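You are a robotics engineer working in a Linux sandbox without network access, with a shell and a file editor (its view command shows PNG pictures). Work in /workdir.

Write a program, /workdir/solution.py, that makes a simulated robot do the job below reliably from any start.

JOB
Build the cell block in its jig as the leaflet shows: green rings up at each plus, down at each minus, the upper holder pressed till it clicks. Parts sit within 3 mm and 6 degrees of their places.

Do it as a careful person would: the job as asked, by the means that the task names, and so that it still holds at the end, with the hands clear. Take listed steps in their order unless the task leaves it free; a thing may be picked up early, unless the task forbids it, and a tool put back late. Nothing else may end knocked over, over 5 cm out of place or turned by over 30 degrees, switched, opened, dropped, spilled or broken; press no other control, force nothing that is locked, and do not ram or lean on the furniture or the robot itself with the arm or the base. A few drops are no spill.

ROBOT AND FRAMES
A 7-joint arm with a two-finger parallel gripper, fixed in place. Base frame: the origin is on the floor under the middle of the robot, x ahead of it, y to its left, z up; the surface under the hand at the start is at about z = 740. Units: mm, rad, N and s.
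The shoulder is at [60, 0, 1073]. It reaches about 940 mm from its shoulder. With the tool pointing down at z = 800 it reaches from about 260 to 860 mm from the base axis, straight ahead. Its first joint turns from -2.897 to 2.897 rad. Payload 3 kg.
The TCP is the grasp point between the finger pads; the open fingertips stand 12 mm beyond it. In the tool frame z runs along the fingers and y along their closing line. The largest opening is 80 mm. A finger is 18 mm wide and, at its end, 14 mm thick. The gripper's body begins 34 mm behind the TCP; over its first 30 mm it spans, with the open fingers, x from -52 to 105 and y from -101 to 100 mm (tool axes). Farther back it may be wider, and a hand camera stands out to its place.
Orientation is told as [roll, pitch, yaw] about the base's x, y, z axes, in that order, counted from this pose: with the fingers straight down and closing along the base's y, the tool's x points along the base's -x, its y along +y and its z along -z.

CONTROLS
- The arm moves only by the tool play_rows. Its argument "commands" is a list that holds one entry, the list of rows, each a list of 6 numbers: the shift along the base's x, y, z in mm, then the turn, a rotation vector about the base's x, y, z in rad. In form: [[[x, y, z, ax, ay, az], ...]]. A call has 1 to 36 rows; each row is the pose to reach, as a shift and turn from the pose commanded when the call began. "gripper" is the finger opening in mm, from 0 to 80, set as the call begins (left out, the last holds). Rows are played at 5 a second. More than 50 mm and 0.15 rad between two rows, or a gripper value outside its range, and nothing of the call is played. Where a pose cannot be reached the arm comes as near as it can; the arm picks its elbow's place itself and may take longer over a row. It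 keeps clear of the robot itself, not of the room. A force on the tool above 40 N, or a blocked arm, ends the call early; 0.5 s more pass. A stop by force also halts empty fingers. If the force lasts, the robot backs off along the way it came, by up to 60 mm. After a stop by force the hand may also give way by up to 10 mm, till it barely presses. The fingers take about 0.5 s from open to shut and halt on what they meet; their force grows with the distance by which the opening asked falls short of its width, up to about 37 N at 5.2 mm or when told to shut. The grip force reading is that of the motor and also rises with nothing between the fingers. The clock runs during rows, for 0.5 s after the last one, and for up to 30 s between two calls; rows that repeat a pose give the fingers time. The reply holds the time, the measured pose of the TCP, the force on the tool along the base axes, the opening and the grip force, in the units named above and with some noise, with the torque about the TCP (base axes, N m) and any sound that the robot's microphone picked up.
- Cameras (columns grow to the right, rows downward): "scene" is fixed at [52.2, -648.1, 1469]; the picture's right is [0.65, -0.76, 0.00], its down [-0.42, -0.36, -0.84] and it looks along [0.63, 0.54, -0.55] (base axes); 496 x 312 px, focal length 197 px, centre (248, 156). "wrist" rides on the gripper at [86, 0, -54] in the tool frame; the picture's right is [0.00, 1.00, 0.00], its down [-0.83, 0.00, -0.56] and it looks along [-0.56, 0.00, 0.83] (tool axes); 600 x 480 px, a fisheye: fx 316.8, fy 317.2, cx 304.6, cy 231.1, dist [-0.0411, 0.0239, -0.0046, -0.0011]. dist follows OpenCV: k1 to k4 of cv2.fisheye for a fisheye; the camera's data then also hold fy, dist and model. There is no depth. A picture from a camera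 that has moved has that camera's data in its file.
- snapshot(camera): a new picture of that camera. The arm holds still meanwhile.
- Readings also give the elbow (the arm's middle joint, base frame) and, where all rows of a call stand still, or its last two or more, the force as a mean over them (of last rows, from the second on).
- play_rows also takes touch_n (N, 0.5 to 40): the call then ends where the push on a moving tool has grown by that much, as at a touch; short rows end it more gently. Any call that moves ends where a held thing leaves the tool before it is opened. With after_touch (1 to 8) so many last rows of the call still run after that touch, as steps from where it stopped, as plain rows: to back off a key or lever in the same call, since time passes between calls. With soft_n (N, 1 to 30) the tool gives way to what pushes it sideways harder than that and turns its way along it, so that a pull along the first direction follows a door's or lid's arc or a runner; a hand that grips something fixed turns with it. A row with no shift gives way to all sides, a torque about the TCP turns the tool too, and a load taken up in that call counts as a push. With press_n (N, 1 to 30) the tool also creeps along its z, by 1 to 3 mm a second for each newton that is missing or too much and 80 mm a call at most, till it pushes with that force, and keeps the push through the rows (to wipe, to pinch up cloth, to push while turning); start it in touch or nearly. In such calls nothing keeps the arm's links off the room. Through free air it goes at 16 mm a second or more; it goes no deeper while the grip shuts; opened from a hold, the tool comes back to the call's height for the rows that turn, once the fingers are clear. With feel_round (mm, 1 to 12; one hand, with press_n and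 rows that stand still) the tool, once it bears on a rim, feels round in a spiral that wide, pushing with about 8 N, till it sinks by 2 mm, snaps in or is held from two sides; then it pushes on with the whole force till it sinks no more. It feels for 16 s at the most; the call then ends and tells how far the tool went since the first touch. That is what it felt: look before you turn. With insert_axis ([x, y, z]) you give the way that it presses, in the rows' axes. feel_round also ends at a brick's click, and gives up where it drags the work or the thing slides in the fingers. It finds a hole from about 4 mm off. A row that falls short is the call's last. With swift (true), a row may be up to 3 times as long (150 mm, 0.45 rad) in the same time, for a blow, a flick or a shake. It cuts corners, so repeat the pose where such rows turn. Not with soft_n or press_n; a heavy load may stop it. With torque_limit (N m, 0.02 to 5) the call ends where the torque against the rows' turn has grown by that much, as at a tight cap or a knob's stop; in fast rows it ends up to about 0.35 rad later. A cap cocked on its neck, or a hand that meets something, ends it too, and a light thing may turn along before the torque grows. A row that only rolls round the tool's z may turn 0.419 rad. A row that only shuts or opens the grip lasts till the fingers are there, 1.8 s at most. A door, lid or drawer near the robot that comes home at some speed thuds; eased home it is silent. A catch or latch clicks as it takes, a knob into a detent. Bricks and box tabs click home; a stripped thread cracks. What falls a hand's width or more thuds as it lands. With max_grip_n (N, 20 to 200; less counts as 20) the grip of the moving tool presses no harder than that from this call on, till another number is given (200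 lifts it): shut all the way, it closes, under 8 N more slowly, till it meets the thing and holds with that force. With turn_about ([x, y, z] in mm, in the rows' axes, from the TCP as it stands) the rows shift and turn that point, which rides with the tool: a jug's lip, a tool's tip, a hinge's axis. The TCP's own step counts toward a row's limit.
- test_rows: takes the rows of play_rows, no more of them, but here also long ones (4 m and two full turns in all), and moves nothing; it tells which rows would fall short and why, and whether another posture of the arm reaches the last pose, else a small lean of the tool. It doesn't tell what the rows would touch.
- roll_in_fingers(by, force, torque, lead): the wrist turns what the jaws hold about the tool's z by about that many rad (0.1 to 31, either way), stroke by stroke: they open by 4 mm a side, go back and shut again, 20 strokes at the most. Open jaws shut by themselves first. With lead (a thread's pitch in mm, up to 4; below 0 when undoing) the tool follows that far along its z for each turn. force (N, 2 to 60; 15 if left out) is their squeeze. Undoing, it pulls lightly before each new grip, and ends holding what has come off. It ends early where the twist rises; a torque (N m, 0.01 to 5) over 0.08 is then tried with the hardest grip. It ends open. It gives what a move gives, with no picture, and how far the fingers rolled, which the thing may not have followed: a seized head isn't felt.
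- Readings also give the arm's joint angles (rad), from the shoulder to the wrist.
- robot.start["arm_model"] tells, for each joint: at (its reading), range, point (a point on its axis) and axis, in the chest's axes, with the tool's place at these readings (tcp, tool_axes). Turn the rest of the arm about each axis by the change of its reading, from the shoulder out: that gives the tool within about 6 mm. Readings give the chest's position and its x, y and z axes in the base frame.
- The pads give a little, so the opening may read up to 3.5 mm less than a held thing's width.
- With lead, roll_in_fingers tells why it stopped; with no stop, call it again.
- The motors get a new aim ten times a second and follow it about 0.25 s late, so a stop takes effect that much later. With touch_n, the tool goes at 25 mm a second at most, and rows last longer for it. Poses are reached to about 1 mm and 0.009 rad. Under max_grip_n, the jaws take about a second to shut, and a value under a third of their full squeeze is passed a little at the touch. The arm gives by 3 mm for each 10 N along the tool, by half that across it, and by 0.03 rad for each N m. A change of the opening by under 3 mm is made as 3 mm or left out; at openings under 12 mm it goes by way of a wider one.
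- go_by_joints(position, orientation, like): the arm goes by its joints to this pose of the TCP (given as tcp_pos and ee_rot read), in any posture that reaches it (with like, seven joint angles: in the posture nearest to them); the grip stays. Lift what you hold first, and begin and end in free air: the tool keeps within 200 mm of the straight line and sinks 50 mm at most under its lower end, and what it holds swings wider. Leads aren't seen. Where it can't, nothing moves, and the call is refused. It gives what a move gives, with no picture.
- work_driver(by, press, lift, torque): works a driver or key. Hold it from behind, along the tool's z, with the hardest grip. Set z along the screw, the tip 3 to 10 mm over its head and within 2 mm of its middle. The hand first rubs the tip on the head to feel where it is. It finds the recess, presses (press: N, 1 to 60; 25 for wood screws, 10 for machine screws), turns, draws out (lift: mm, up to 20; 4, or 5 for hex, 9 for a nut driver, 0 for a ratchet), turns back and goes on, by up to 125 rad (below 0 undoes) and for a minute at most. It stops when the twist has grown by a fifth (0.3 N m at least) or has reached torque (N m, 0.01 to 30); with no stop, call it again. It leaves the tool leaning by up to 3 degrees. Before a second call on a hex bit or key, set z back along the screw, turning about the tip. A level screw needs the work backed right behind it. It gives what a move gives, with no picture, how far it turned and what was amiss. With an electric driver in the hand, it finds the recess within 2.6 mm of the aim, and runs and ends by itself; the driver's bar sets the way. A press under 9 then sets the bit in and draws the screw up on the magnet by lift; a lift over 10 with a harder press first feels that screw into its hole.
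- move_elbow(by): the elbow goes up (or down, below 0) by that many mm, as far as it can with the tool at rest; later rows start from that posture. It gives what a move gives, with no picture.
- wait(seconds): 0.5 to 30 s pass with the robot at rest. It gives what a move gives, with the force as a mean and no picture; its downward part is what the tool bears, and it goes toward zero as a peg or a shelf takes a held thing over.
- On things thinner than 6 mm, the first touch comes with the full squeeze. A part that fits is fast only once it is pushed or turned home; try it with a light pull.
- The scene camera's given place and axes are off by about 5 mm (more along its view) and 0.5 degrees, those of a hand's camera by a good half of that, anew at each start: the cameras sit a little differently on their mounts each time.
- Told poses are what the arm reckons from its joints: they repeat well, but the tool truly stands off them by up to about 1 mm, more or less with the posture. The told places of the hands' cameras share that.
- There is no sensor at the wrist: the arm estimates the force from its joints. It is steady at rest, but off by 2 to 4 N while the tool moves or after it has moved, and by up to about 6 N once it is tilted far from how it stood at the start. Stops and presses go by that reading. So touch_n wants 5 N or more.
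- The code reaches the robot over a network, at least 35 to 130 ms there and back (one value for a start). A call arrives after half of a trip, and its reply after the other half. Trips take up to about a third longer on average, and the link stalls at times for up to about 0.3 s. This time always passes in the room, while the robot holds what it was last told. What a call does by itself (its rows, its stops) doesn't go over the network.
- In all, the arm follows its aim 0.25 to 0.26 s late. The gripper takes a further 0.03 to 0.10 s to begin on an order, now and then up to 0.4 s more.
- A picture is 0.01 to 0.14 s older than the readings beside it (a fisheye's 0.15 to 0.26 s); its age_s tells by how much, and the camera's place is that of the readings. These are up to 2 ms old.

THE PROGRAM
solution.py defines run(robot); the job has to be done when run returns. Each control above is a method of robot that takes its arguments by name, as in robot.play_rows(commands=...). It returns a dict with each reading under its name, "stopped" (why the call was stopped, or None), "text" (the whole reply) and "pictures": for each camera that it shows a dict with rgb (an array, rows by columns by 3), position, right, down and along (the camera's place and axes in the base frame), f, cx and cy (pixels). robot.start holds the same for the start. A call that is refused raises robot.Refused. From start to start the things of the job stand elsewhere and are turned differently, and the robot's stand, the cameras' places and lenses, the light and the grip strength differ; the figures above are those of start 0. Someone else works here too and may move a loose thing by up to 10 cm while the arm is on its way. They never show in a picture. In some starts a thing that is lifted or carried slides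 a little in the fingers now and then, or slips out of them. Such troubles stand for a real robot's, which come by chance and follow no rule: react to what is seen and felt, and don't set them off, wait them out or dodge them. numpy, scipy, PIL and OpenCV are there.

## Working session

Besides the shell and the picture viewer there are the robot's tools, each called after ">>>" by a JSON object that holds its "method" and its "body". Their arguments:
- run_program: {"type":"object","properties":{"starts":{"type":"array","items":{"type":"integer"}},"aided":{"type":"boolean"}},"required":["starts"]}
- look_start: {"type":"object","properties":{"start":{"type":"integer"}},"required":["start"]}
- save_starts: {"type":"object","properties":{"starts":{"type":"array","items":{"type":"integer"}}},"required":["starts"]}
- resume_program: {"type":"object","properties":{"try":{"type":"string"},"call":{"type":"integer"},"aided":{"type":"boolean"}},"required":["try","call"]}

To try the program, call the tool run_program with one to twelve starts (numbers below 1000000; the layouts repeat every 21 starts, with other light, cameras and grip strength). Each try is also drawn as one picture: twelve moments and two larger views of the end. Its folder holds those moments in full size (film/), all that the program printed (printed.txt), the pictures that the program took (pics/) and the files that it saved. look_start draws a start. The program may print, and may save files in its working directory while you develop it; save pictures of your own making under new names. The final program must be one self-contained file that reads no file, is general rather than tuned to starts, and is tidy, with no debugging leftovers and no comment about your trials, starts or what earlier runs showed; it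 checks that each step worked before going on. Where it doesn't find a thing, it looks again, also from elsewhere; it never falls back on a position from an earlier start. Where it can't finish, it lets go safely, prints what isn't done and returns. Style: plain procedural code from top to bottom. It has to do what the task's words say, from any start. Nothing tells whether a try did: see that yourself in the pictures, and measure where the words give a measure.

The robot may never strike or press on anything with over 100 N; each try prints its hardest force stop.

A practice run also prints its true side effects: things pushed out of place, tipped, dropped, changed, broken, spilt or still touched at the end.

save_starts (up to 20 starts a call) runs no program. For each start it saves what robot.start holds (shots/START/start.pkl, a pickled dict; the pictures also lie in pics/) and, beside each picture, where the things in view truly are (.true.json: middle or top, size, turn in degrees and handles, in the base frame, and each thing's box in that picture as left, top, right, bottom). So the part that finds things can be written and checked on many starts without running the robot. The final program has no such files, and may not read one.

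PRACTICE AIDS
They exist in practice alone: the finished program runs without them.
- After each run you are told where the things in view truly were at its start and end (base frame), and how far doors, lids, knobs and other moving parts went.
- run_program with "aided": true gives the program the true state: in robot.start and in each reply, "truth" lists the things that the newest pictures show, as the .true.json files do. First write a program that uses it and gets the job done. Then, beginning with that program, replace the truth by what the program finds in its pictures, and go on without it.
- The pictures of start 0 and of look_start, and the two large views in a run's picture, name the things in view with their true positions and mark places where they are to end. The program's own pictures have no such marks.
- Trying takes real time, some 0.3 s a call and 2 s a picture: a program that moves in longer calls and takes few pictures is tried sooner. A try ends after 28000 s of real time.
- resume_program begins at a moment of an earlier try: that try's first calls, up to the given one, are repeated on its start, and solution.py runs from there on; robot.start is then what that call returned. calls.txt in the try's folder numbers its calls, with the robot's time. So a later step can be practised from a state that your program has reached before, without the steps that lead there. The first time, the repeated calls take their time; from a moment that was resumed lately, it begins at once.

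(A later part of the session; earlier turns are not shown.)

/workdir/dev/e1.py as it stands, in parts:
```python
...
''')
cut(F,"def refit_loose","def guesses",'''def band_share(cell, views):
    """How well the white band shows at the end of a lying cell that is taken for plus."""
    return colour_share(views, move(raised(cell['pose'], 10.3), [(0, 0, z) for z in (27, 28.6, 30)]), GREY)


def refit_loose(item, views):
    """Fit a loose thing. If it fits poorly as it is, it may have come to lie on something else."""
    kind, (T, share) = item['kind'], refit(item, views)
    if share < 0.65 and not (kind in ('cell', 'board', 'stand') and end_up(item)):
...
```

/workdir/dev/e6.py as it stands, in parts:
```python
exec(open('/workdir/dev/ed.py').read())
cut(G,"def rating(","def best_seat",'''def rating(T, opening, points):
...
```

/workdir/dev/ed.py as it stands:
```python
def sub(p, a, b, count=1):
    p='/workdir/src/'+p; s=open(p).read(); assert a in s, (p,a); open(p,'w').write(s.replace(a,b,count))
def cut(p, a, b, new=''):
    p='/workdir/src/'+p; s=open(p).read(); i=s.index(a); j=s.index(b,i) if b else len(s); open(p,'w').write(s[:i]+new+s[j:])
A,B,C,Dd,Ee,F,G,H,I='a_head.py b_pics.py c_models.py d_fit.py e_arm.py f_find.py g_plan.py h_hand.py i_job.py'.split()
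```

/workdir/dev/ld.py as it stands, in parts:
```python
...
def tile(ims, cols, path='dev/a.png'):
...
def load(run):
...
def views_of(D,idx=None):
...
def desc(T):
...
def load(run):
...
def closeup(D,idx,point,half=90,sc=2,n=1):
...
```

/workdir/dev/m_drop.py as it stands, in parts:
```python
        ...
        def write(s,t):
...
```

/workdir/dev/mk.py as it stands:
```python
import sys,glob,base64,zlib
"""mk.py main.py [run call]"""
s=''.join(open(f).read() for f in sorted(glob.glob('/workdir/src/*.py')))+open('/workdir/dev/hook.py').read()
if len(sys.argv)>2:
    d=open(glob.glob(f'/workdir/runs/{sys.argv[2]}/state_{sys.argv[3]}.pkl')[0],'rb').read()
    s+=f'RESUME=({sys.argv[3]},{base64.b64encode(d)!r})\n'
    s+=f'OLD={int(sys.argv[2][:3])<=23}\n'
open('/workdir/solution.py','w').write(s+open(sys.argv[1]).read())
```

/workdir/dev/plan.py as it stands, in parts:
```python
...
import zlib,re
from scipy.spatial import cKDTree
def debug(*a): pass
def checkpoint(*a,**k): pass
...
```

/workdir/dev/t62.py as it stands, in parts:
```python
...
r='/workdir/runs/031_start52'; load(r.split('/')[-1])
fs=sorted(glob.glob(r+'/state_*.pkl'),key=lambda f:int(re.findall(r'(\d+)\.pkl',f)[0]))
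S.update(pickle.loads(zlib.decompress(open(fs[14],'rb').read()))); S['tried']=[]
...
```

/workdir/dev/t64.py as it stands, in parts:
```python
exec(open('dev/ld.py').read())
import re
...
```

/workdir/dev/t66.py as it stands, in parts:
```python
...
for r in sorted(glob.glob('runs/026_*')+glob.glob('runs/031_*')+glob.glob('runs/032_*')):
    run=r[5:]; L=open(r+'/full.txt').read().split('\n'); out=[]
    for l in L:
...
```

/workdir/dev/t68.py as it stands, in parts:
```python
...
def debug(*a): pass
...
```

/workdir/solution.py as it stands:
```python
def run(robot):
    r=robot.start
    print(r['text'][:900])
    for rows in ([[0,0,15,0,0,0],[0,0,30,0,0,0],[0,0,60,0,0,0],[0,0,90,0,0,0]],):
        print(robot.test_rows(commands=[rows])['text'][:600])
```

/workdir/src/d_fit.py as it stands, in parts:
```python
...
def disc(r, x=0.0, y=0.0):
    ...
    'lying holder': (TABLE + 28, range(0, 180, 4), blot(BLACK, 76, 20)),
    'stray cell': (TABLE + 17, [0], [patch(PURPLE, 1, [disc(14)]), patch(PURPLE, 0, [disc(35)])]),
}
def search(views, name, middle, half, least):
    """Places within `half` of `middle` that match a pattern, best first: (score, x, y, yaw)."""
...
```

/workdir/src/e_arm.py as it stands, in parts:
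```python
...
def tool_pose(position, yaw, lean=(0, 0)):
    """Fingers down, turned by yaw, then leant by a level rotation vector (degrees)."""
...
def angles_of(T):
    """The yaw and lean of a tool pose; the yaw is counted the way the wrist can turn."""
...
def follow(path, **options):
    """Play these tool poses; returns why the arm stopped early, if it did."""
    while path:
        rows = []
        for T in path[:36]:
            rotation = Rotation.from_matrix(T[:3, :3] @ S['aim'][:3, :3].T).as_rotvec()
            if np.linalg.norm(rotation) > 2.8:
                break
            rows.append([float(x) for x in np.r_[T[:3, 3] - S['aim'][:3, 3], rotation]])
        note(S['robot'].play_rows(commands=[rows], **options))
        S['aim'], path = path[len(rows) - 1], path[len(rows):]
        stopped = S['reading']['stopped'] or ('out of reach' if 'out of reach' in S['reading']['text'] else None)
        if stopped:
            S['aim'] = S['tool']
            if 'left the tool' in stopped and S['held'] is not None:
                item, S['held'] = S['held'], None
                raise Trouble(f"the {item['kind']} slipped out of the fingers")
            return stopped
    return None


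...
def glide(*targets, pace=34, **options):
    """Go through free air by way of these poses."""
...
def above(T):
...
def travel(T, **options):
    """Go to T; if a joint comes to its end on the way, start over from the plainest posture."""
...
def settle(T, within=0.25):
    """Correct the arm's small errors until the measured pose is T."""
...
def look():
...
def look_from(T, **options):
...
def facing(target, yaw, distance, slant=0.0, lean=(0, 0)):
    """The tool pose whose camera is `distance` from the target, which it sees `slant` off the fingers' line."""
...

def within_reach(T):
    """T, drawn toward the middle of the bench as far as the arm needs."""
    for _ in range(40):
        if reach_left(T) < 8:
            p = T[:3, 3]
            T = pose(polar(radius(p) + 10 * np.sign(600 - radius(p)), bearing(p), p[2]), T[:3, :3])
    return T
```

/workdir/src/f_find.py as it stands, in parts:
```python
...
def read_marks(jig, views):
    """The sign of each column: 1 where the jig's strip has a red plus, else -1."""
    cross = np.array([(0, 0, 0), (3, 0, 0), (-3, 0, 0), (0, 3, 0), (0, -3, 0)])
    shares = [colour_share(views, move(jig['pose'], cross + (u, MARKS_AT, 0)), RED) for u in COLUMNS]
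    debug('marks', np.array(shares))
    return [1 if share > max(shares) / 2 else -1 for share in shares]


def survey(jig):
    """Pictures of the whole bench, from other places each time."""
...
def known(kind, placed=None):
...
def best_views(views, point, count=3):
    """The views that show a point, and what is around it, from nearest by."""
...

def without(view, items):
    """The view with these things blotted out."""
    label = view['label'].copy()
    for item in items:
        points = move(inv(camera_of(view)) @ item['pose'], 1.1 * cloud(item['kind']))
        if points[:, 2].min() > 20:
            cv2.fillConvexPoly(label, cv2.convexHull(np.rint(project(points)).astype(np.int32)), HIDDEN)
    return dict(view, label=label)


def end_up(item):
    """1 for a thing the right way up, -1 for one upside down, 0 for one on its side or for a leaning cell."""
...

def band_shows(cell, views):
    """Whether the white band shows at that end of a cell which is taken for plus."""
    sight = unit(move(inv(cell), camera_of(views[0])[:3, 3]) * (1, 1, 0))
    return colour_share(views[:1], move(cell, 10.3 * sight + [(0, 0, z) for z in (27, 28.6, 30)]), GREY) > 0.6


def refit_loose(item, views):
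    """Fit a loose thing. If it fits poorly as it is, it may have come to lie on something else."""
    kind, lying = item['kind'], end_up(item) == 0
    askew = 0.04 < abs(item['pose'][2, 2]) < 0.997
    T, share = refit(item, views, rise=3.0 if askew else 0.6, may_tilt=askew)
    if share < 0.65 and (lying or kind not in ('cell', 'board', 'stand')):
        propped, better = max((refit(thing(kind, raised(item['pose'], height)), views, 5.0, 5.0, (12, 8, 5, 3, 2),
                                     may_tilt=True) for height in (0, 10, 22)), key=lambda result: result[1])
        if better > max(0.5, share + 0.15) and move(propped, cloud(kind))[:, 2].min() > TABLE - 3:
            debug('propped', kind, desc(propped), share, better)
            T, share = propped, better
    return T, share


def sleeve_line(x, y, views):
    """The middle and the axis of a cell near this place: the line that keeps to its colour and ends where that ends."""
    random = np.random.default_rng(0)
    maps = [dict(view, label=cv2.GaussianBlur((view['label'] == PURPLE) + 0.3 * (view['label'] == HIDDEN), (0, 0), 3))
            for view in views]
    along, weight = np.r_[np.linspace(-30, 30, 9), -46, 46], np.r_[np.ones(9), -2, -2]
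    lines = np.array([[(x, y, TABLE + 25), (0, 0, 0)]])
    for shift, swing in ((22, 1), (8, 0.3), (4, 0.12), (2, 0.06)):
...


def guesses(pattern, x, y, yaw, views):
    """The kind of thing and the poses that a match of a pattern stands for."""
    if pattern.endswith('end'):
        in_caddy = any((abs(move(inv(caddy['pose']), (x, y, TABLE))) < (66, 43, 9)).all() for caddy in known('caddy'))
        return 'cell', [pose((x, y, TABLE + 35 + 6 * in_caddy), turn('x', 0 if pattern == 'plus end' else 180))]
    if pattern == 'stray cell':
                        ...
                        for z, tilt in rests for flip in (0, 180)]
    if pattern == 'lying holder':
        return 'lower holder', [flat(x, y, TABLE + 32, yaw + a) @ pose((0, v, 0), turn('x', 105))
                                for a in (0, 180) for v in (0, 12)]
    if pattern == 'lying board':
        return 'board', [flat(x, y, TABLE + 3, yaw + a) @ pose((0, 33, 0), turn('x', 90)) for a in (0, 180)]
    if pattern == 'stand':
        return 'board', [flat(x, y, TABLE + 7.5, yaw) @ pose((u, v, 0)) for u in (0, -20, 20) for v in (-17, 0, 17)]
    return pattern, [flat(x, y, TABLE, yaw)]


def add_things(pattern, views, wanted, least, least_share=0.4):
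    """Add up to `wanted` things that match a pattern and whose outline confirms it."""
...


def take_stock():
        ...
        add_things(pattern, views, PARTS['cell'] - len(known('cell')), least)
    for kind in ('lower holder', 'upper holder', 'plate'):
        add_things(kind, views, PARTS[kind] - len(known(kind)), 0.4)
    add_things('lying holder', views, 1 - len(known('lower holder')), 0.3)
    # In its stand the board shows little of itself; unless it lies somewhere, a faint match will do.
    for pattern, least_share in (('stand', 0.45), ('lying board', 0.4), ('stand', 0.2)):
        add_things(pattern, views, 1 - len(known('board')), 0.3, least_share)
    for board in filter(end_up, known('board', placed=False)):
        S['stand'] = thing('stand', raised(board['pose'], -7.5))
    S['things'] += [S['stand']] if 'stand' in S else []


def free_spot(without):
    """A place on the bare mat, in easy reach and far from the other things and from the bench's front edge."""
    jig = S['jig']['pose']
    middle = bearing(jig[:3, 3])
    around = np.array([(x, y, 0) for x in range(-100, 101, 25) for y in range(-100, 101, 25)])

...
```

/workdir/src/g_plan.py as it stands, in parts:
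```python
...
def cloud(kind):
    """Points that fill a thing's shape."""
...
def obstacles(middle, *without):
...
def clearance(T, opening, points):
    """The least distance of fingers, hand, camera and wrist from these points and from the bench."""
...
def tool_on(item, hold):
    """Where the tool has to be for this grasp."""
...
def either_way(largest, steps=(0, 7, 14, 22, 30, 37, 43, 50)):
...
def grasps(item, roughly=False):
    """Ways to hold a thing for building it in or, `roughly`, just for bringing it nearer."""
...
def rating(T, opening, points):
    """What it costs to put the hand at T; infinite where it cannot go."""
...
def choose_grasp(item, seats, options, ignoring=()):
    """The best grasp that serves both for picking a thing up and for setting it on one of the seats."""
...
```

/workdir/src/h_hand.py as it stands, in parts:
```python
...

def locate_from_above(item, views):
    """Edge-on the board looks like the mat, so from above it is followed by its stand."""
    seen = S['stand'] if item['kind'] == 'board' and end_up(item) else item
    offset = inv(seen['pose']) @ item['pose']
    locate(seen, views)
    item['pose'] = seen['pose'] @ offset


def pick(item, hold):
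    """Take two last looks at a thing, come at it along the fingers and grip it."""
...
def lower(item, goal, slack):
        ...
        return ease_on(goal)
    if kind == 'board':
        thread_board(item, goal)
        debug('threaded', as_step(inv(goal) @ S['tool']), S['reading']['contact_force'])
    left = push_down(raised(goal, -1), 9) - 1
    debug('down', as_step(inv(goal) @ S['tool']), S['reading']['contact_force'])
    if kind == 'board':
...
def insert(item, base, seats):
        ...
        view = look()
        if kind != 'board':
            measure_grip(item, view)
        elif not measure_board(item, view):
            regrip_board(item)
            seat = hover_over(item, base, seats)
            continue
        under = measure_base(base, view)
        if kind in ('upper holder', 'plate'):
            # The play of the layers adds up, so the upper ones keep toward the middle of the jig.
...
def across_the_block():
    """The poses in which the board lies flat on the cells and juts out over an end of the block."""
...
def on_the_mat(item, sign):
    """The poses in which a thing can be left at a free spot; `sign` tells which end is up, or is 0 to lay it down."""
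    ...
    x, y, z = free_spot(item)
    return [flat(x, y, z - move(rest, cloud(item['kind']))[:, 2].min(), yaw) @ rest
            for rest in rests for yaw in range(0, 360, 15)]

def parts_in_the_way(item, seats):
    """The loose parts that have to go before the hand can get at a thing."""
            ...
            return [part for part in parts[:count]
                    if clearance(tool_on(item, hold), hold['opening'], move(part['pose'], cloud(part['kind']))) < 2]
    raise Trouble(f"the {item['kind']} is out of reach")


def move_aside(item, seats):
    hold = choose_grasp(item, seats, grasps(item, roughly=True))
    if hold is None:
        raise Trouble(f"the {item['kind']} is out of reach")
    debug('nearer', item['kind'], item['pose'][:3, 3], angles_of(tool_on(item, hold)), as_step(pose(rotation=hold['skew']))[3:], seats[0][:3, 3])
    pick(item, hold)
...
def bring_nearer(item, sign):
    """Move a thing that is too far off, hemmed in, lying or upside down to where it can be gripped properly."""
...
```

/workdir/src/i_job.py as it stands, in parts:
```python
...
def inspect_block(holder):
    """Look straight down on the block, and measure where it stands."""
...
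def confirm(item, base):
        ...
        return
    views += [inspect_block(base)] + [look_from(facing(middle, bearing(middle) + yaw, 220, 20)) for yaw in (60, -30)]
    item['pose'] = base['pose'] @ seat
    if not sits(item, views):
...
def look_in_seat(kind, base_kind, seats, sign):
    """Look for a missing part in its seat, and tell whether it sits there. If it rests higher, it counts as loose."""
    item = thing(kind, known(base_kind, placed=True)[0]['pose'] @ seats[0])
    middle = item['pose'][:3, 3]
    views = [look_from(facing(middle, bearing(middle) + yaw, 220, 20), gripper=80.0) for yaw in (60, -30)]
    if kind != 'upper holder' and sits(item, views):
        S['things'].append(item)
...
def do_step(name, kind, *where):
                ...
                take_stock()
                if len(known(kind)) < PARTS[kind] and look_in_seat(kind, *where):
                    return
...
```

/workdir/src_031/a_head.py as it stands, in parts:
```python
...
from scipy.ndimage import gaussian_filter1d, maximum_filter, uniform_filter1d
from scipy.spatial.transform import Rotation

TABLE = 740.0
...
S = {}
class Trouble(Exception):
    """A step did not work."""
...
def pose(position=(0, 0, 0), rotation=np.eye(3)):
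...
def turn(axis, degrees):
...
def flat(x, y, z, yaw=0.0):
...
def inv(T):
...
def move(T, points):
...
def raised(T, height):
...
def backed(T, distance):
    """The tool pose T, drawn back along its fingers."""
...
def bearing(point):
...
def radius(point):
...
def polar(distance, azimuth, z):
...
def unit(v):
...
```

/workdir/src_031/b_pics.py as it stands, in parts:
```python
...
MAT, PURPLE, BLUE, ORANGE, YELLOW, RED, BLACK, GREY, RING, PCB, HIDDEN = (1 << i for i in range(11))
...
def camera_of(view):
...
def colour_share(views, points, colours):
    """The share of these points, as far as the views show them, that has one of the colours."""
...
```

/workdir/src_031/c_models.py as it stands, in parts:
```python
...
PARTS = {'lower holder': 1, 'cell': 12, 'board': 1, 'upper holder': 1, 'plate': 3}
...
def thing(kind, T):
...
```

```bash
cd /workdir; python - <<'E'
exec(open('/workdir/dev/ed.py').read())
sub(Dd,"'stray cell': (TABLE + 17","'sleeve': (TABLE + 17")
cut(F,"def guesses","    if pattern == 'lying holder':",'''def add_stray_cell(views, point):
    """Add the cell that lies, leans or stands near this point, if its outline confirms it."""
    masked = [without(view, known('cell')) for view in views]
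    middle, axis = sleeve_line(point, best_views(masked, point, 5))
    yaw, tilt = np.degrees([np.arctan2(axis[1], axis[0]), np.arccos(axis[2])])
    rests = [(middle[2], tilt), (TABLE + 10.3, 90) if abs(axis[2]) < 0.7 else (TABLE + 35, 180 * (axis[2] < 0))]
    showing = best_views(views, middle)
    fits = [refit_loose(thing('cell', pose((*middle[:2], z), turn('ZY', [yaw, tilt + flip])) @ pose((0, 0, 3))), showing)
            for z, tilt in rests for flip in (0, 180)]
    T, share = max(fits, key=lambda result: result[1] + 0.3 * band_share(result[0], showing))
    debug('stray', point, desc(T), [(round(s, 2), round(band_share(U, showing), 2)) for U, s in fits])
    add_if_new('cell', T, share > 0.4)


def guesses(pattern, x, y, yaw):
    """The kind of thing and the poses that a match of a pattern stands for."""
    if pattern.endswith('end'):
        in_caddy = any((abs(move(inv(caddy['pose']), (x, y, TABLE))) < (66, 43, 9)).all() for caddy in known('caddy'))
        return 'cell', [pose((x, y, TABLE + 35 + 6 * in_caddy), turn('x', 0 if pattern == 'plus end' else 180))]
''')
sub(F,"def sleeve_line(x, y, views):","def sleeve_line(point, views):")
sub(F,"lines = np.array([[(x, y, TABLE + 25), (0, 0, 0)]])","lines = np.array([[point, (0, 0, 0)]])")
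sub(F,"near this place: the line","near this point: the line")
cut(F,"def band_shows","def refit_loose",'''def band_share(cell, views):
    """How well the white band shows at that end of a cell which is taken for plus."""
    sights = [unit(move(inv(cell), camera_of(view)[:3, 3]) * (1, 1, 0)) for view in views]
    return np.mean([colour_share([view], move(cell, 10.3 * sight + [(0, 0, z) for z in (27, 28.6, 30)]), GREY)
                    for view, sight in zip(views, sights)])


''')
cut(F,"def add_things","    for kind in ('lower holder', 'upper holder', 'plate'):",'''def matches(pattern, views, least):
    """Where a pattern matches anywhere on the bench, best first."""
    found = search(views, pattern, polar(600, bearing(S['jig']['pose'][:3, 3]) - 8, 0), 640, least)
    return [(x, y, yaw) for _, x, y, yaw in found if radius((x, y)) < 1000]


def missing(kind):
    return PARTS.get(kind, 2) - len(known(kind))


def add_things(kind, pattern, views, least, least_share=0.4):
    """Add the missing things of a kind that match a pattern and whose outline confirms it."""
    # The block's place is left out, and for the grey plates all of the grey jig.
    left_out = (115, 58) if kind == 'plate' else (80, 32)
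    for x, y, yaw in matches(pattern, views, least)[:missing(kind) + 8] if missing(kind) else []:
        if missing(kind) and (abs(move(inv(S['jig']['pose']), (x, y, 0))[:2]) > left_out).any():
            poses = guesses(pattern, x, y, yaw)
            showing = best_views(views, poses[0][:3, 3])
            T, share = max((refit_loose(thing(kind, T), showing) for T in poses), key=lambda result: result[1])
            add_if_new(kind, T, share > least_share)


def take_stock():
    """Survey the bench and list anew all that is not yet built in."""
    jig = S['jig']
    views = S['survey'] = survey(jig)
    S['things'] = [item for item in S['things'] if 'placed' in item]
    S['things'] += [thing('leaflet', flat(x, y, TABLE, yaw) @ pose(rotation=turn('x', -30))) for _, x, y, yaw
                    in search(views, 'leaflet', polar(850, bearing(jig['pose'][:3, 3]) - 5, 0), 200, 0.6)[:1]]
    add_things('caddy', 'caddy', views, 0.4)
    add_things('cell', 'plus end', views, 0.42)
    add_things('cell', 'minus end', views, 0.6)
''')
cut(F,"    for kind in ('lower holder', 'upper holder', 'plate'):","    for board in filter",'''    for kind in ('lower holder', 'upper holder', 'plate'):
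        add_things(kind, kind, views, 0.4)
    add_things('lower holder', 'lying holder', views, 0.3)
    # In its stand the board shows little of itself; unless it lies somewhere, a faint match will do.
    for pattern, least_share in (('stand', 0.45), ('lying board', 0.4), ('stand', 0.2)):
        add_things('board', pattern, views, 0.3, least_share)
''')
sub(F,"""    S['things'] += [S['stand']] if 'stand' in S else []
""","""    S['things'] += [S['stand']] if 'stand' in S else []
    if missing('cell'):
        # Wherever the cells' colour is not accounted for, the hand takes a closer look.
        for x, y, _ in matches('sleeve', [without(view, known('cell')) for view in views], 0.3)[:missing('cell') + 1]:
            point = np.array([x, y, TABLE + 25])
            if missing('cell') and radius(point) < 900:
                add_stray_cell(look_round(point) + views, point)
""")
sub(F,"""def add_stray_cell(""",'''def add_if_new(kind, T, confirmed):
    if confirmed and all(np.linalg.norm(T[:3, 3] - other['pose'][:3, 3]) > 15 for other in known(kind)):
        S['things'].append(thing(kind, T))


def add_stray_cell(''')
s=open('/workdir/src/'+F).read()
s=s.replace("return 'cell', [pose((x, y, TABLE + 35","return [pose((x, y, TABLE + 35").replace("""return 'lower holder', [flat(x, y, TABLE + 32, yaw + a) @ pose((0, v, 0), turn('x', 105))
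                                for a in (0, 180) for v in (0, 12)]""","""return [flat(x, y, TABLE + 32, yaw + a) @ pose((0, v, 0), turn('x', 105)) for a in (0, 180) for v in (0, 12)]""").replace("return 'board', [","return [").replace("return pattern, [flat","return [flat").replace('"""The kind of thing and the poses that a match of a pattern stands for."""','"""The poses that a match of a pattern stands for."""')
open('/workdir/src/'+F,'w').write(s)
sub(Ee,"def within_reach(T):","def within_reach(T):")
open('/workdir/src/'+Ee,'a').write('''

def look_round(point):
    """Close views of a point from three sides."""
    places = [within_reach(facing(point, bearing(point) + yaw, 220, 20)) for yaw in (-40, 20, 80)]
    return [look_from(above(T), gripper=80.0) for T in places]
''')
sub(I,"""    views += [inspect_block(base)] + [look_from(facing(middle, bearing(middle) + yaw, 220, 20)) for yaw in (60, -30)]
""","""    views += [inspect_block(base)] + look_round(middle)
""")
sub(I,"""    middle = item['pose'][:3, 3]
    views = [look_from(facing(middle, bearing(middle) + yaw, 220, 20), gripper=80.0) for yaw in (60, -30)]
""","""    views = look_round(item['pose'][:3, 3])
""")
sub(I,"if len(known(kind)) < PARTS[kind] and look_in_seat","if missing(kind) and look_in_seat")
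E
sed -n 125,240p src/f_find.py; tail -c 600 src/e_arm.py
```

```text
            T, share = propped, better
    return T, share


def sleeve_line(point, views):
    """The middle and the axis of a cell near this point: the line that keeps to its colour and ends where that ends."""
    random = np.random.default_rng(0)
    maps = [dict(view, label=cv2.GaussianBlur((view['label'] == PURPLE) + 0.3 * (view['label'] == HIDDEN), (0, 0), 3))
            for view in views]
    along, weight = np.r_[np.linspace(-30, 30, 9), -46, 46], np.r_[np.ones(9), -2, -2]
    lines = np.array([[point, (0, 0, 0)]])
    for shift, swing in ((22, 1), (8, 0.3), (4, 0.12), (2, 0.06)):
        lines = lines[random.integers(len(lines), size=6000)] + random.normal(size=(6000, 2, 3)) * [[shift], [swing]]
        lines[:, 1] = unit(lines[:, 1])
        points = lines[:, :1] + along[:, None] * lines[:, 1:]
        score = sum(np.sqrt(labels_at(view, project(move(inv(camera_of(view)), points)))) @ weight for view in maps)
        lines = lines[np.argsort(-score * (points[:, :9, 2].min(1) > TABLE + 3))[:40]]
    return lines[0]


def add_if_new(kind, T, confirmed):
    if confirmed and all(np.linalg.norm(T[:3, 3] - other['pose'][:3, 3]) > 15 for other in known(kind)):
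        S['things'].append(thing(kind, T))


def add_stray_cell(views, point):
    """Add the cell that lies, leans or stands near this point, if its outline confirms it."""
    masked = [without(view, known('cell')) for view in views]
    middle, axis = sleeve_line(point, best_views(masked, point, 5))
    yaw, tilt = np.degrees([np.arctan2(axis[1], axis[0]), np.arccos(axis[2])])
    rests = [(middle[2], tilt), (TABLE + 10.3, 90) if abs(axis[2]) < 0.7 else (TABLE + 35, 180 * (axis[2] < 0))]
    showing = best_views(views, middle)
    fits = [refit_loose(thing('cell', pose((*middle[:2], z), turn('ZY', [yaw, tilt + flip])) @ pose((0, 0, 3))), showing)
            for z, tilt in rests for flip in (0, 180)]
    T, share = max(fits, key=lambda result: result[1] + 0.3 * band_share(result[0], showing))
    debug('stray', point, desc(T), [(round(s, 2), round(band_share(U, showing), 2)) for U, s in fits])
    add_if_new('cell', T, share > 0.4)


def guesses(pattern, x, y, yaw):
    """The poses that a match of a pattern stands for."""
    if pattern.endswith('end'):
        in_caddy = any((abs(move(inv(caddy['pose']), (x, y, TABLE))) < (66, 43, 9)).all() for caddy in known('caddy'))
        return [pose((x, y, TABLE + 35 + 6 * in_caddy), turn('x', 0 if pattern == 'plus end' else 180))]
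    if pattern == 'lying holder':
        return [flat(x, y, TABLE + 32, yaw + a) @ pose((0, v, 0), turn('x', 105)) for a in (0, 180) for v in (0, 12)]
    if pattern == 'lying board':
        return [flat(x, y, TABLE + 3, yaw + a) @ pose((0, 33, 0), turn('x', 90)) for a in (0, 180)]
    if pattern == 'stand':
        return [flat(x, y, TABLE + 7.5, yaw) @ pose((u, v, 0)) for u in (0, -20, 20) for v in (-17, 0, 17)]
    return [flat(x, y, TABLE, yaw)]


def matches(pattern, views, least):
    """Where a pattern matches anywhere on the bench, best first."""
    found = search(views, pattern, polar(600, bearing(S['jig']['pose'][:3, 3]) - 8, 0), 640, least)
    return [(x, y, yaw) for _, x, y, yaw in found if radius((x, y)) < 1000]


def missing(kind):
    return PARTS.get(kind, 2) - len(known(kind))


def add_things(kind, pattern, views, least, least_share=0.4):
    """Add the missing things of a kind that match a pattern and whose outline confirms it."""
    # The block's place is left out, and for the grey plates all of the grey jig.
    left_out = (115, 58) if kind == 'plate' else (80, 32)
    for x, y, yaw in matches(pattern, views, least)[:missing(kind) + 8] if missing(kind) else []:
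        if missing(kind) and (abs(move(inv(S['jig']['pose']), (x, y, 0))[:2]) > left_out).any():
            poses = guesses(pattern, x, y, yaw)
            showing = best_views(views, poses[0][:3, 3])
            T, share = max((refit_loose(thing(kind, T), showing) for T in poses), key=lambda result: result[1])
            add_if_new(kind, T, share > least_share)


def take_stock():
    """Survey the bench and list anew all that is not yet built in."""
    jig = S['jig']
    views = S['survey'] = survey(jig)
    S['things'] = [item for item in S['things'] if 'placed' in item]
    S['things'] += [thing('leaflet', flat(x, y, TABLE, yaw) @ pose(rotation=turn('x', -30))) for _, x, y, yaw
                    in search(views, 'leaflet', polar(850, bearing(jig['pose'][:3, 3]) - 5, 0), 200, 0.6)[:1]]
    add_things('caddy', 'caddy', views, 0.4)
    add_things('cell', 'plus end', views, 0.42)
    add_things('cell', 'minus end', views, 0.6)
    for kind in ('lower holder', 'upper holder', 'plate'):
        add_things(kind, kind, views, 0.4)
    add_things('lower holder', 'lying holder', views, 0.3)
    # In its stand the board shows little of itself; unless it lies somewhere, a faint match will do.
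    for pattern, least_share in (('stand', 0.45), ('lying board', 0.4), ('stand', 0.2)):
        add_things('board', pattern, views, 0.3, least_share)
    for board in filter(end_up, known('board', placed=False)):
        S['stand'] = thing('stand', raised(board['pose'], -7.5))
    S['things'] += [S['stand']] if 'stand' in S else []
    if missing('cell'):
        # Wherever the cells' colour is not accounted for, the hand takes a closer look.
        for x, y, _ in matches('sleeve', [without(view, known('cell')) for view in views], 0.3)[:missing('cell') + 1]:
            point = np.array([x, y, TABLE + 25])
            if missing('cell') and radius(point) < 900:
                add_stray_cell(look_round(point) + views, point)


def free_spot(without):
    """A place on the bare mat, in easy reach and far from the other things and from the bench's front edge."""
    jig = S['jig']['pose']
    middle = bearing(jig[:3, 3])
    around = np.array([(x, y, 0) for x in range(-100, 101, 25) for y in range(-100, 101, 25)])

    def merit(spot):
        room = np.linalg.norm(obstacles(spot, without)[:, :2] - spot[:2], axis=1).min(initial=170)
        bare = colour_share(best_views(S['survey'], spot, 1) or S['survey'], spot + around, MAT)
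        forward = max(0, -60 - move(inv(jig), spot)[1])
        return room + 200 * bare - forward / 2 - abs(radius(spot) - 560) / 5 - abs(bearing(spot) - middle) / 2

    return max((polar(r, middle + a, TABLE) for r in range(440, 681, 40) for a in range(-42, 43, 6)), key=merit)
target - T[:3, :3] @ (S['mount'][:3, 3] + distance * sight), T[:3, :3])


def within_reach(T):
    """T, drawn toward the middle of the bench as far as the arm needs."""
    for _ in range(40):
        if reach_left(T) < 8:
            p = T[:3, 3]
            T = pose(polar(radius(p) + 10 * np.sign(600 - radius(p)), bearing(p), p[2]), T[:3, :3])
    return T


def look_round(point):
    """Close views of a point from three sides."""
    places = [within_reach(facing(point, bearing(point) + yaw, 220, 20)) for yaw in (-40, 20, 80)]
    return [look_from(above(T), gripper=80.0) for T in places]
```

```bash
cd /workdir; cat > dev/t69.py <<'E'
exec(open('dev/ld.py').read())
import re,zlib
out=[]
for d in sorted(glob.glob('runs/0[23]*_start*')):
    try: L=open(d+'/full.txt').read().split('\n')
    except: continue
    st=glob.glob(d+'/state_*.pkl')
    if not st: continue
    try: jig=pickle.loads(zlib.decompress(open(st[0],'rb').read()))['jig']['pose']
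    except Exception as e: continue
    last=None
    for l in L:
        m=re.search(r'\] pick (\D+) \[',l)
        if m: last=m.group(1); pc=int(l[1:].split()[0])
        if 'left the tool' in l:
            p=eval(l[l.rindex('['):]); q=move(inv(jig),p)
            out.append((np.hypot(max(0,abs(q[0])-80),max(0,abs(q[1])-30)).round(),d[5:],last,int(l[1:].split()[0])-pc,re.search(r'row (\d+)',l).group(1) if 'row' in l else '',q.round()))
for o in sorted(out,key=lambda o:o[0])[:22]: print(*o)
print(len(out))
E
python dev/t69.py
```

```text
Traceback (most recent call last):
  File "/workdir/dev/t69.py", line 16, in <module>
    p=eval(l[l.rindex('['):]); q=move(inv(jig),p)
  File "<string>", line 1
    [405 p84] >> stopped in row 9: the held thing left the tool; the commanded pose is now the measured one {'heard': 'thud'} 
     ^^^^^^^
SyntaxError: invalid syntax. Perhaps you forgot a comma?
```

```bash
cd /workdir; sed -i "s/if 'left the tool' in l:/if 'left the tool' in l and l.strip().endswith(']'):/" dev/t69.py; python dev/t69.py
```

```text
Traceback (most recent call last):
  File "/workdir/dev/t69.py", line 16, in <module>
    p=eval(l[l.rindex('['):]); q=move(inv(jig),p)
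  File "<string>", line 1
    [97 p27] >> stopped in row 6: the held thing left the tool; the commanded pose is now the measured one {} , -3.491]
                                                                                                                      ^
SyntaxError: unmatched ']'
```

```bash
cd /workdir; sed -i "s/l.strip().endswith('\]'):/re.search(r'\\\\} \\\\[.*\\\\]\$',l):/" dev/t69.py; grep "left the" dev/t69.py; python dev/t69.py
```

```text
        if 'left the tool' in l and re.search(r'\} \[.*\]$',l):
0.0 031_start46 cell 2 13 [-71.  16. 172.]
0.0 032_start59 lower holder 2 14 [ 50.  29. 172.]
5.0 026_start22 cell 2 10 [-52.  35. 172.]
7.0 032_start57 cell 2 15 [-69. -37. 173.]
9.0 031_start43 cell 2 14 [ 17. -39. 172.]
9.0 032_start64 cell 2 10 [-72.  39. 172.]
10.0 031_start43 cell 2 13 [-90.  -3. 172.]
18.0 026_start21 board 2 14 [-57. -48. 172.]
43.0 023_start14 cell 2 16 [123.  19. 172.]
52.0 031_start42 lower holder 2 6 [-109.   73.  171.]
56.0 026_start21 lower holder 1 6 [-110.   77.   93.]
65.0 031_start49 upper holder 2 9 [ 50.  95. 171.]
67.0 023_start11 lower holder 2 9 [-147.   30.  171.]
70.0 026_start27 lower holder 2 4 [-108.   95.  172.]
73.0 032_start57 cell 2 11 [153. -23. 172.]
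81.0 031_start42 cell 2 14 [-161.   38.  172.]
82.0 032_start66 lower holder 2 4 [-18. 112. 171.]
85.0 026_start21 cell 2 4 [-165.  -23.  171.]
85.0 031_start42 cell 1 6 [-165.  -23.   79.]
92.0 031_start47 cell 2 4 [-172.  -21.  171.]
95.0 031_start47 cell 2 19 [173. -51. 172.]
110.0 023_start11 board 2 10 [-161. -105.  172.]
60
```

```bash
cd /workdir; python - <<'E'
exec(open('/workdir/dev/ed.py').read())
s=open('/workdir/src/'+F).read()
s=s.replace("def without(view, items)","def blot_out(view, items)").replace("[without(view, known('cell'))","[blot_out(view, known('cell'))").replace("def matches(pattern","def places_of(pattern").replace("in matches(","in places_of(")
s=s.replace("return PARTS.get(kind, 2) - len(known(kind))","return dict(PARTS, caddy=2)[kind] - len(known(kind))")
s=s.replace("""    for x, y, yaw in places_of(pattern, views, least)[:missing(kind) + 8] if missing(kind) else []:
        if missing(kind) and (abs(move(inv(S['jig']['pose']), (x, y, 0))[:2]) > left_out).any():
""","""    if not missing(kind):
        return
    for x, y, yaw in places_of(pattern, views, least)[:missing(kind) + 8]:
        if missing(kind) and not over_the_jig((x, y, 0), left_out):
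""")
s=s.replace('''def missing(kind):''','''def over_the_jig(point, half_sizes):
    return (abs(move(inv(S['jig']['pose']), point)[:2]) < half_sizes).all()


def missing(kind):''')
s=s.replace("""        for x, y, _ in places_of('sleeve', [blot_out(view, known('cell')) for view in views], 0.3)[:missing('cell') + 1]:
""","""        masked = [blot_out(view, known('cell')) for view in views]
        for x, y, _ in places_of('sleeve', masked, 0.3)[:missing('cell') + 1]:
""")
open('/workdir/src/'+F,'w').write(s)
sub(Ee,"""    places = [within_reach(facing(point, bearing(point) + yaw, 220, 20)) for yaw in (-40, 20, 80)]
    return [look_from(above(T), gripper=80.0) for T in places]""","""    return [look_from(within_reach(above(facing(point, bearing(point) + yaw, 220, 20))), gripper=80.0)
            for yaw in (-40, 20, 80)]""")
sub(I,"""    views = look_round(item['pose'][:3, 3])
""","""    S['things'] = [other for other in S['things']
                   if 'placed' in other or np.linalg.norm(other['pose'][:3, 3] - item['pose'][:3, 3]) > 10]
    if not missing(kind):
        return False
    views = look_round(item['pose'][:3, 3])
""")
sub(I,"""                if missing(kind) and look_in_seat(kind, *where):
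                    return
""","""                if look_in_seat(kind, *where):
                    return
                for cell in known('cell', placed=False):
                    if over_the_jig(cell['pose'][:3, 3], (90, 40)):
                        move_aside(cell, on_the_mat(cell, end_up(cell)))
""")
E
cat > dev/t70.py <<'E'
exec(open('dev/ld.py').read())
import re
R={1:[],-1:[]}
for d in sys.argv[1:]:
    D=load(d); L=open(f'runs/{d}/full.txt').read().split('\n')
    for l in L:
        m=re.match(r'\[\d+ p(\d+)\] pick cell',l)
        if not m: continue
        p=int(m.group(1)); V=views_of(D,[p-1,p]); tcp=V[1]['tool']@np.array([0,0,45,1.])
        c=min((t for t in D['pics'][p]['things'] if t['kind']=='cell'),key=lambda t:np.linalg.norm(t['pose'][:2,3]-tcp[:2]))
        if not end_up(c): continue
        ring=move(c['pose'],[(7.5*np.cos(a),7.5*np.sin(a),35*end_up(c)) for a in np.arange(12)*np.pi/6])
        R[end_up(c)].append((round(colour_share(V,ring,RING),2),round(colour_share(V,ring,GREY),2)))
for k in R: print(k,len(R[k]),sorted(R[k])[:6],sorted(R[k])[-6:])
E
python dev/t70.py $(cd runs; ls -d 031_* 032_*) 2>&1 | sed 's/np.float64//g'
```

```text
1 168 [((0.79), (0.0)), ((0.79), (0.0)), ((0.83), (0.0)), ((0.83), (0.0)), ((0.88), (0.0)), ((0.88), (0.0))] [((1.0), (0.0)), ((1.0), (0.0)), ((1.0), (0.0)), ((1.0), (0.0)), ((1.0), (0.0)), ((1.0), (0.0))]
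-1 156 [((0.0), (0.79)), ((0.0), (0.83)), ((0.0), (0.83)), ((0.0), (0.83)), ((0.0), (0.83)), ((0.0), (0.83))] [((0.0), (1.0)), ((0.0), (1.0)), ((0.0), (1.0)), ((0.0), (1.0)), ((0.0), (1.0)), ((0.0), (1.0))]
```

```bash
cd /workdir; python - <<'E'
exec(open('/workdir/dev/ed.py').read())
sub(H,'''def pick(item, hold):''','''def ring_shows(cell, views):
    """Whether the upper end of a standing cell has the green ring."""
    circle = [(x, y, 35 * end_up(cell)) for x, y in disc(7.5)['outline']]
    return colour_share(views, move(cell['pose'], circle), RING) > 0.4


def pick(item, hold):''')
sub(H,'''    locate_from_above(item, views)
    T = tool_on(item, hold)
''','''    locate_from_above(item, views)
    if item['kind'] == 'cell' and end_up(item) == (-1 if ring_shows(item, views) else 1):
        raise Trouble('the cell stands the other way up')
    T = tool_on(item, hold)
''')
E
cat > dev/t71.py <<'E'
exec(open('dev/ld.py').read())
import zlib
run='032_start58'; D=load(run); st=pickle.loads(zlib.decompress(open(f'runs/{run}/state_587.pkl','rb').read()))
for t in st['things']:
    if 'placed' not in t or t['kind']=='jig': print(t['kind'],desc(t['pose']))
b=[t for t in st['things'] if t['kind']=='board'][0]
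tile(closeup(D,range(155,167),move(b['pose'],(0,0,33)),110,2,4),2)
E
python dev/t71.py; grep -n -A12 "FORCED DROP board" runs/032_start58/full.txt | cut -c1-170
```

```text
jig [594.96 100.91 748.02 yaw -90.07 tilt -0.00 -0.00]
leaflet [869.02 161.37 740.00 yaw -93.00 tilt 28.61 -1.50]
caddy [685.00 -217.72 739.45 yaw 92.12 tilt 0.00 0.00]
caddy [708.80 381.86 740.13 yaw 97.81 tilt 0.00 0.00]
upper holder [746.30 -37.52 739.21 yaw 16.54 tilt 0.00 0.00]
plate [650.97 -398.86 739.97 yaw 15.56 tilt 0.00 0.00]
plate [912.25 -195.58 739.41 yaw 84.81 tilt 0.00 0.00]
plate [887.83 -292.42 740.42 yaw 84.10 tilt 0.00 0.00]
board [663.07 486.67 740.32 yaw 7.47 tilt 7.16 -51.00]
stand [719.59 526.76 740.67 yaw 3.13 tilt 0.00 0.00]
250:[565 p156] FORCED DROP board [672.4 487.4 920.4]
251-[566 p156] >> None {'heard': 'thud'} [587.4, 422.8, 919.9]
252-board: the board was dropped on purpose
253-[587 p165] propped board [663.07 486.67 740.32 yaw 7.47 tilt 7.16 -51.00] 0.2626728110599078 0.5199115044247787
254-[587 p165] CHECKPOINT stock
255-[587 p165] STEP board
256-[587 p165] PART board [663.07 486.67 740.32] [187.72 -25.92  -2.38] [-60.  11.  33.]
257-[590 p166] locate board [0.07 0.94 0.41] 0.74
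258-[592 p167] propped board [662.46 488.10 740.79 yaw 7.57 tilt 6.45 -50.58] 0.6301369863013698 0.7959183673469388
259-[592 p167] locate board [-0.68  0.48  0.07] 0.8
260-[592 p167] locate board [0.05 0.11 0.25] 0.77
261-[599 p167] pick board [  0.39  -0.25 -11.83   0.15  -0.    -0.01] width 0.0 23.7
262-board: the fingers missed the board
```

View /workdir/dev/a.png

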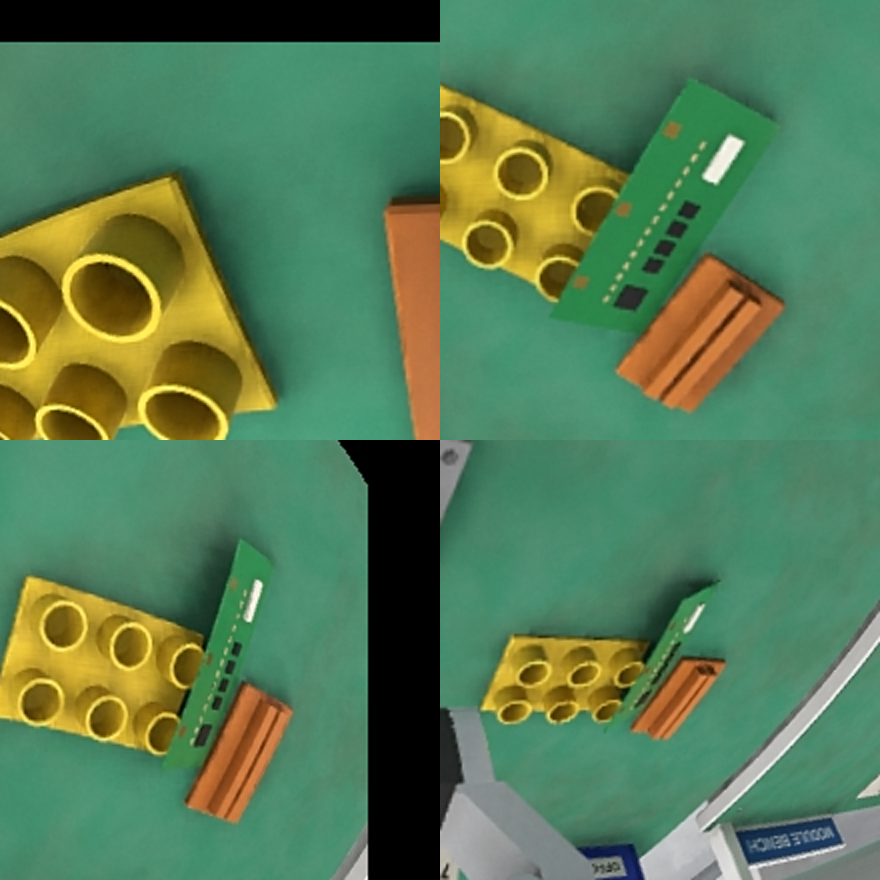

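```bash
cd /workdir; python - <<'E'
exec(open('/workdir/dev/ed.py').read())
sub(A,"from scipy.spatial.transform import Rotation","from scipy.spatial import cKDTree\nfrom scipy.spatial.transform import Rotation")
s=open('/workdir/src/'+G).read().rstrip('\n')+'''


def choose_push(item, distance=80):
    """Where the shut fingers begin and end a push that gets a thing into the open without sweeping up others."""
    body = move(item['pose'], cloud(item['kind']))
    middle, footprint = body.mean(0), cKDTree(body[:, :2])
    others = obstacles(middle, item)
    best, choice = np.inf, None
    for heading in range(0, 360, 15):
        way = turn('z', heading)[:, 0]
        gaps = np.array([footprint.query((others - s * way)[:, :2])[0] for s in np.linspace(0, distance, 6)])
        swept = ((gaps[0] > 9) & (gaps.min(0) < 6)).sum()
        cost = 2 * swept - gaps[-1].min(initial=50) + abs(radius(middle + distance * way) - 600) / 5
        lane = body[abs(np.cross(body - middle, way)[:, 2]) < 8]
        rear = lane[np.argmin(lane @ way)]
        tip = np.r_[(middle + ((rear - middle) @ way - 24) * way)[:2], max(TABLE + 1.5, rear[2] - 9)]
        for yaw, tilt in product(range(heading, heading + 360, 90), either_way(30, (0, 15, 30))):
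            if cost + abs(tilt) / 3 < best:
                T = backed(tool_pose(tip + (0, 0, abs(tilt) / 6), yaw) @ pose(rotation=turn('y', tilt)), 12)
                path = [pose(s * way) @ T for s in np.linspace(0, distance + 12, 5)]
                total = cost + abs(tilt) / 3 + max(rating(T, 0, np.vstack([others, body])),
                                                   *(rating(U, 0, others) for U in path + [raised(T, 20)]))
                if total < best:
                    best, choice = total, (path[0], path[-1])
    return choice
'''
open('/workdir/src/'+G,'w').write(s)
sub(H,'''def parts_in_the_way(item, seats):''','''def push_into_the_open(item):
    """The last resort for a thing that cannot be gripped where it lies. The bench has to be surveyed anew after it."""
    push = None if item['kind'] == 'cell' and end_up(item) else choose_push(item)
    if push is None:
        raise Trouble(f"the {item['kind']} is out of reach")
    debug('push', item['kind'], desc(push[0]), desc(push[1]))
    travel(raised(push[0], 45), gripper=0.0)
    settle(raised(push[0], 45), 0.5)
    glide(*push, pace=5, touch_n=10)
    raise Trouble(f"the {item['kind']} could not be gripped and has been pushed into the open")


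def parts_in_the_way(item, seats):''')
sub(H,'''                    if clearance(tool_on(item, hold), hold['opening'], move(part['pose'], cloud(part['kind']))) < 2]
    raise Trouble(f"the {item['kind']} is out of reach")
''','''                    if clearance(tool_on(item, hold), hold['opening'], move(part['pose'], cloud(part['kind']))) < 2]
    return []
''')
sub(H,'''    if hold is None:
        raise Trouble(f"the {item['kind']} is out of reach")
    debug('nearer\'''','''    if hold is None:
        push_into_the_open(item)
    debug('nearer\'''')
sub(I,'''    if kind == 'board':
        return item, choose_grasp(item, on_the_mat(item, 1) if end_up(item) else across_the_block(), grasps(item, True))
    bring_nearer(item, sign)
    return None, None
''','''    if kind != 'board':
        bring_nearer(item, sign)
        return None, None
    hold = choose_grasp(item, on_the_mat(item, 1) if end_up(item) else across_the_block(), grasps(item, roughly=True))
    if not end_up(item) and (hold is None or abs(item['pose'][2, 1]) < 0.975):
        push_into_the_open(item)
    return item, hold
''')
E
cat > dev/t72.py <<'E'
exec(open('dev/ld.py').read())
import zlib
run='032_start58'; D=load(run); S.update(pickle.loads(zlib.decompress(open(f'runs/{run}/state_587.pkl','rb').read())))
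b=known('board')[0]
t=time.time(); p=choose_push(b); print(desc(p[0]),desc(p[1]),angles_of(p[0]),time.time()-t)
u=known('upper holder')[0]
for x,y,yaw in ((670,100,90),(690,130,80),(595,215,0),(520,100,90)):
    u['pose']=flat(x,y,TABLE,yaw); t=time.time(); h=choose_grasp(u,on_the_mat(u,1),grasps(u,True)); p=choose_push(u); print(h is not None, p and (desc(p[0]),desc(p[1]),angles_of(p[0])),time.time()-t)
E
python dev/t72.py; python dev/mk.py dev/m_one.py 032_start58 587; cat dev/m_one.py
```

```text
[568.31 431.94 765.69 yaw -165.00 tilt 0.00 0.00] [657.18 455.75 765.69 yaw -165.00 tilt 0.00 0.00] [15.  0.  0.] 0.4877147674560547
False ('[673.06 210.20 755.59 yaw -0.00 tilt -14.83 0.00]', '[673.06 118.20 755.59 yaw -0.00 tilt -14.83 0.00]', array([180.,   0.,  15.])) 5.2502336502075195
False ('[663.35 229.62 753.50 yaw 15.00 tilt 0.00 0.00]', '[687.17 140.76 753.50 yaw 15.00 tilt 0.00 0.00]', array([195.,   0.,   0.])) 5.888799428939819
True None 5.1275975704193115
False ('[516.85 -10.20 755.59 yaw 180.00 tilt 14.83 -0.00]', '[516.85 81.80 755.59 yaw 180.00 tilt 14.83 -0.00]', array([ -0.,  -0., -15.])) 3.831789970397949
_run, _prepare = run, prepare
def prepare(robot):
    if RESUME:
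        restore(robot); S.setdefault('heard',set()); S.setdefault('tried',[]); return S['steps']
    return _prepare(Proxy(robot))
def run(robot):
    import sys, io
    out=sys.stdout; log=open('full.txt','w')
    class Tee:
        def write(s,t):
            log.write(t); log.flush()
        def flush(s): pass
    sys.stdout=Tee()
    try: _run(robot); debug('END', S['reading']['t'])
    finally:
        sys.stdout=out; dump()
        lines=open('full.txt').read().split('\n')
        print('\n'.join(l[:150] for l in lines if l and not l.startswith(('[','chest','stopped in')))[-500:])
NSTEPS=1
_prep1=prepare
def prepare(robot):
    return _prep1(robot)[:NSTEPS]
```

```bash
cd /workdir; cat > dev/t73.py <<'E'
exec(open('dev/ld.py').read())
import zlib
run='032_start58'; D=load(run); S.update(pickle.loads(zlib.decompress(open(f'runs/{run}/state_587.pkl','rb').read())))
item=known('board')[0]; distance=90
body = move(item['pose'], cloud(item['kind']))
middle, footprint = body.mean(0), cKDTree(body[:, :2])
others = obstacles(middle, item)
for heading in range(0, 360, 15):
    way = turn('z', heading)[:, 0]
    gaps = np.array([footprint.query((others - s * way)[:, :2])[0] for s in np.linspace(0, distance, 6)])
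    swept = ((gaps[0] > 9) & (gaps.min(0) < 6)).sum()
    lane = body[abs(np.cross(body - middle, way)[:, 2]) < 8]
    rear = lane[np.argmin(lane @ way)]
    tip = np.r_[(middle + ((rear - middle) @ way - 24) * way)[:2], max(TABLE + 1.5, rear[2] - 9)]
    R=[]
    for yaw, tilt in product(range(heading, heading + 360, 90), either_way(30, (0, 15, 30))):
        T = backed(tool_pose(tip + (0, 0, abs(tilt) / 6), yaw) @ pose(rotation=turn('y', tilt)), 12)
        path = [pose(s * way) @ T for s in np.linspace(0, distance + 12, 5)]
        R.append((max(rating(T, 0, np.vstack([others, body])),*(rating(U, 0, others) for U in path + [raised(T, 20)])),yaw,tilt))
    print(heading,swept,(gaps[-1]<6).sum(),gaps[-1].min().round(),tip,min(R))
E
python dev/t73.py
```

```text
0 85 238 0.0 [564.86 458.41 741.5 ] (np.float64(10.2811106448005), 90, 0)
15 60 183 1.0 [568.31 431.94 753.69] (np.float64(5.086487573812587), 105, 15)
30 284 328 0.0 [574.71 405.07 760.9 ] (np.float64(4.920322063498184), 120, 30)
45 431 475 0.0 [608.18 399.48 760.41] (np.float64(8.821455127935405), 135, -15)
60 468 457 0.0 [633.66 400.47 760.02] (np.float64(10.332022841808325), 150, 0)
75 464 411 0.0 [651.72 400.96 759.79] (np.float64(32.03569181759756), 345, -30)
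90 357 263 0.0 [667.11 402.45 759.64] (inf, 90, -30)
105 293 196 0.0 [681.61 404.3  759.26] (inf, 105, -30)
120 245 164 0.0 [696.93 406.77 759.1 ] (inf, 120, -30)
135 195 96 0.0 [714.59 410.94 758.88] (inf, 135, -30)
150 113 16 4.0 [739.56 416.59 758.48] (inf, 150, -30)
165 45 0 15.0 [770.52 430.71 758.  ] (inf, 165, -30)
180 1 7 1.0 [769.5  458.41 750.79] (inf, 180, -30)
195 31 19 0.0 [765.53 484.78 741.5 ] (inf, 195, -30)
210 105 64 0.0 [758.73 511.31 741.5 ] (inf, 210, -30)
225 221 183 0.0 [722.44 513.75 741.5 ] (inf, 225, -30)
240 326 241 0.0 [698.48 512.75 741.5 ] (inf, 240, -30)
255 460 297 0.0 [681.89 513.58 741.5 ] (inf, 255, -30)
270 601 460 0.0 [667.11 512.13 741.5 ] (inf, 270, -30)
285 621 498 0.0 [653.19 510.39 741.5 ] (inf, 285, -30)
300 554 472 0.0 [638.43 508.09 741.5 ] (inf, 300, -30)
315 487 497 0.0 [622.76 502.77 741.5 ] (inf, 315, -30)
330 395 549 0.0 [599.24 497.6  741.5 ] (inf, 330, -30)
345 200 376 0.0 [564.34 485.95 741.5 ] (np.float64(11.562508460794616), 435, 0)
```

```bash
cd /workdir; python - <<'E'
exec(open('/workdir/dev/ed.py').read())
cut(G,"def choose_push",None,'''def choose_push(item, distance=90):
    """Where the shut fingers begin and end a push that gets a thing into the open without sweeping up others."""
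    body = move(item['pose'], cloud(item['kind']))
    middle, footprint = body.mean(0), cKDTree(body[:, :2])
    others = obstacles(middle, item)
    options = []
    for heading in range(0, 360, 15):
        way = turn('z', heading)[:, 0]
        gaps = np.array([footprint.query((others - s * way)[:, :2])[0] for s in np.linspace(0, distance, 6)])
        swept = ((gaps[0] > 9) & (gaps.min(0) < 6) | (gaps[-1] < 6)).sum()
        cost = swept - gaps[-1].min(initial=40) + abs(radius(middle + distance * way) - 600) / 5
        lane = body[abs(np.cross(body - middle, way)[:, 2]) < 8]
        rear = lane[np.argmin(lane @ way)]
        for yaw, tilt in product(range(heading, heading + 360, 45), either_way(45, (0, 15, 30, 45))):
            tip = middle + ((rear - middle) @ way - 24 - abs(tilt) / 5) * way
            tip[2] = max(TABLE + 1.5, rear[2] - 9) + abs(tilt) / 6
            options.append((cost + abs(tilt) / 3, backed(tool_pose(tip, yaw) @ pose(rotation=turn('y', tilt)), 12), way))
    for cost, T, way in sorted(options, key=lambda option: option[0]):
        path = [pose(s * way) @ T for s in np.linspace(0, distance + 15, 5)]
        if cost < 120 and rating(T, 0, body) < 20 and all(rating(U, 0, others) < 20 for U in path + [raised(T, 20)]):
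            return path[0], path[-1]
    return None
''')
E
python dev/t72.py; python dev/mk.py dev/m_one.py 032_start58 587
```

```text
Traceback (most recent call last):
  File "/workdir/dev/t72.py", line 5, in <module>
    t=time.time(); p=choose_push(b); print(desc(p[0]),desc(p[1]),angles_of(p[0]),time.time()-t)
                                                ~^^^
TypeError: 'NoneType' object is not subscriptable
```

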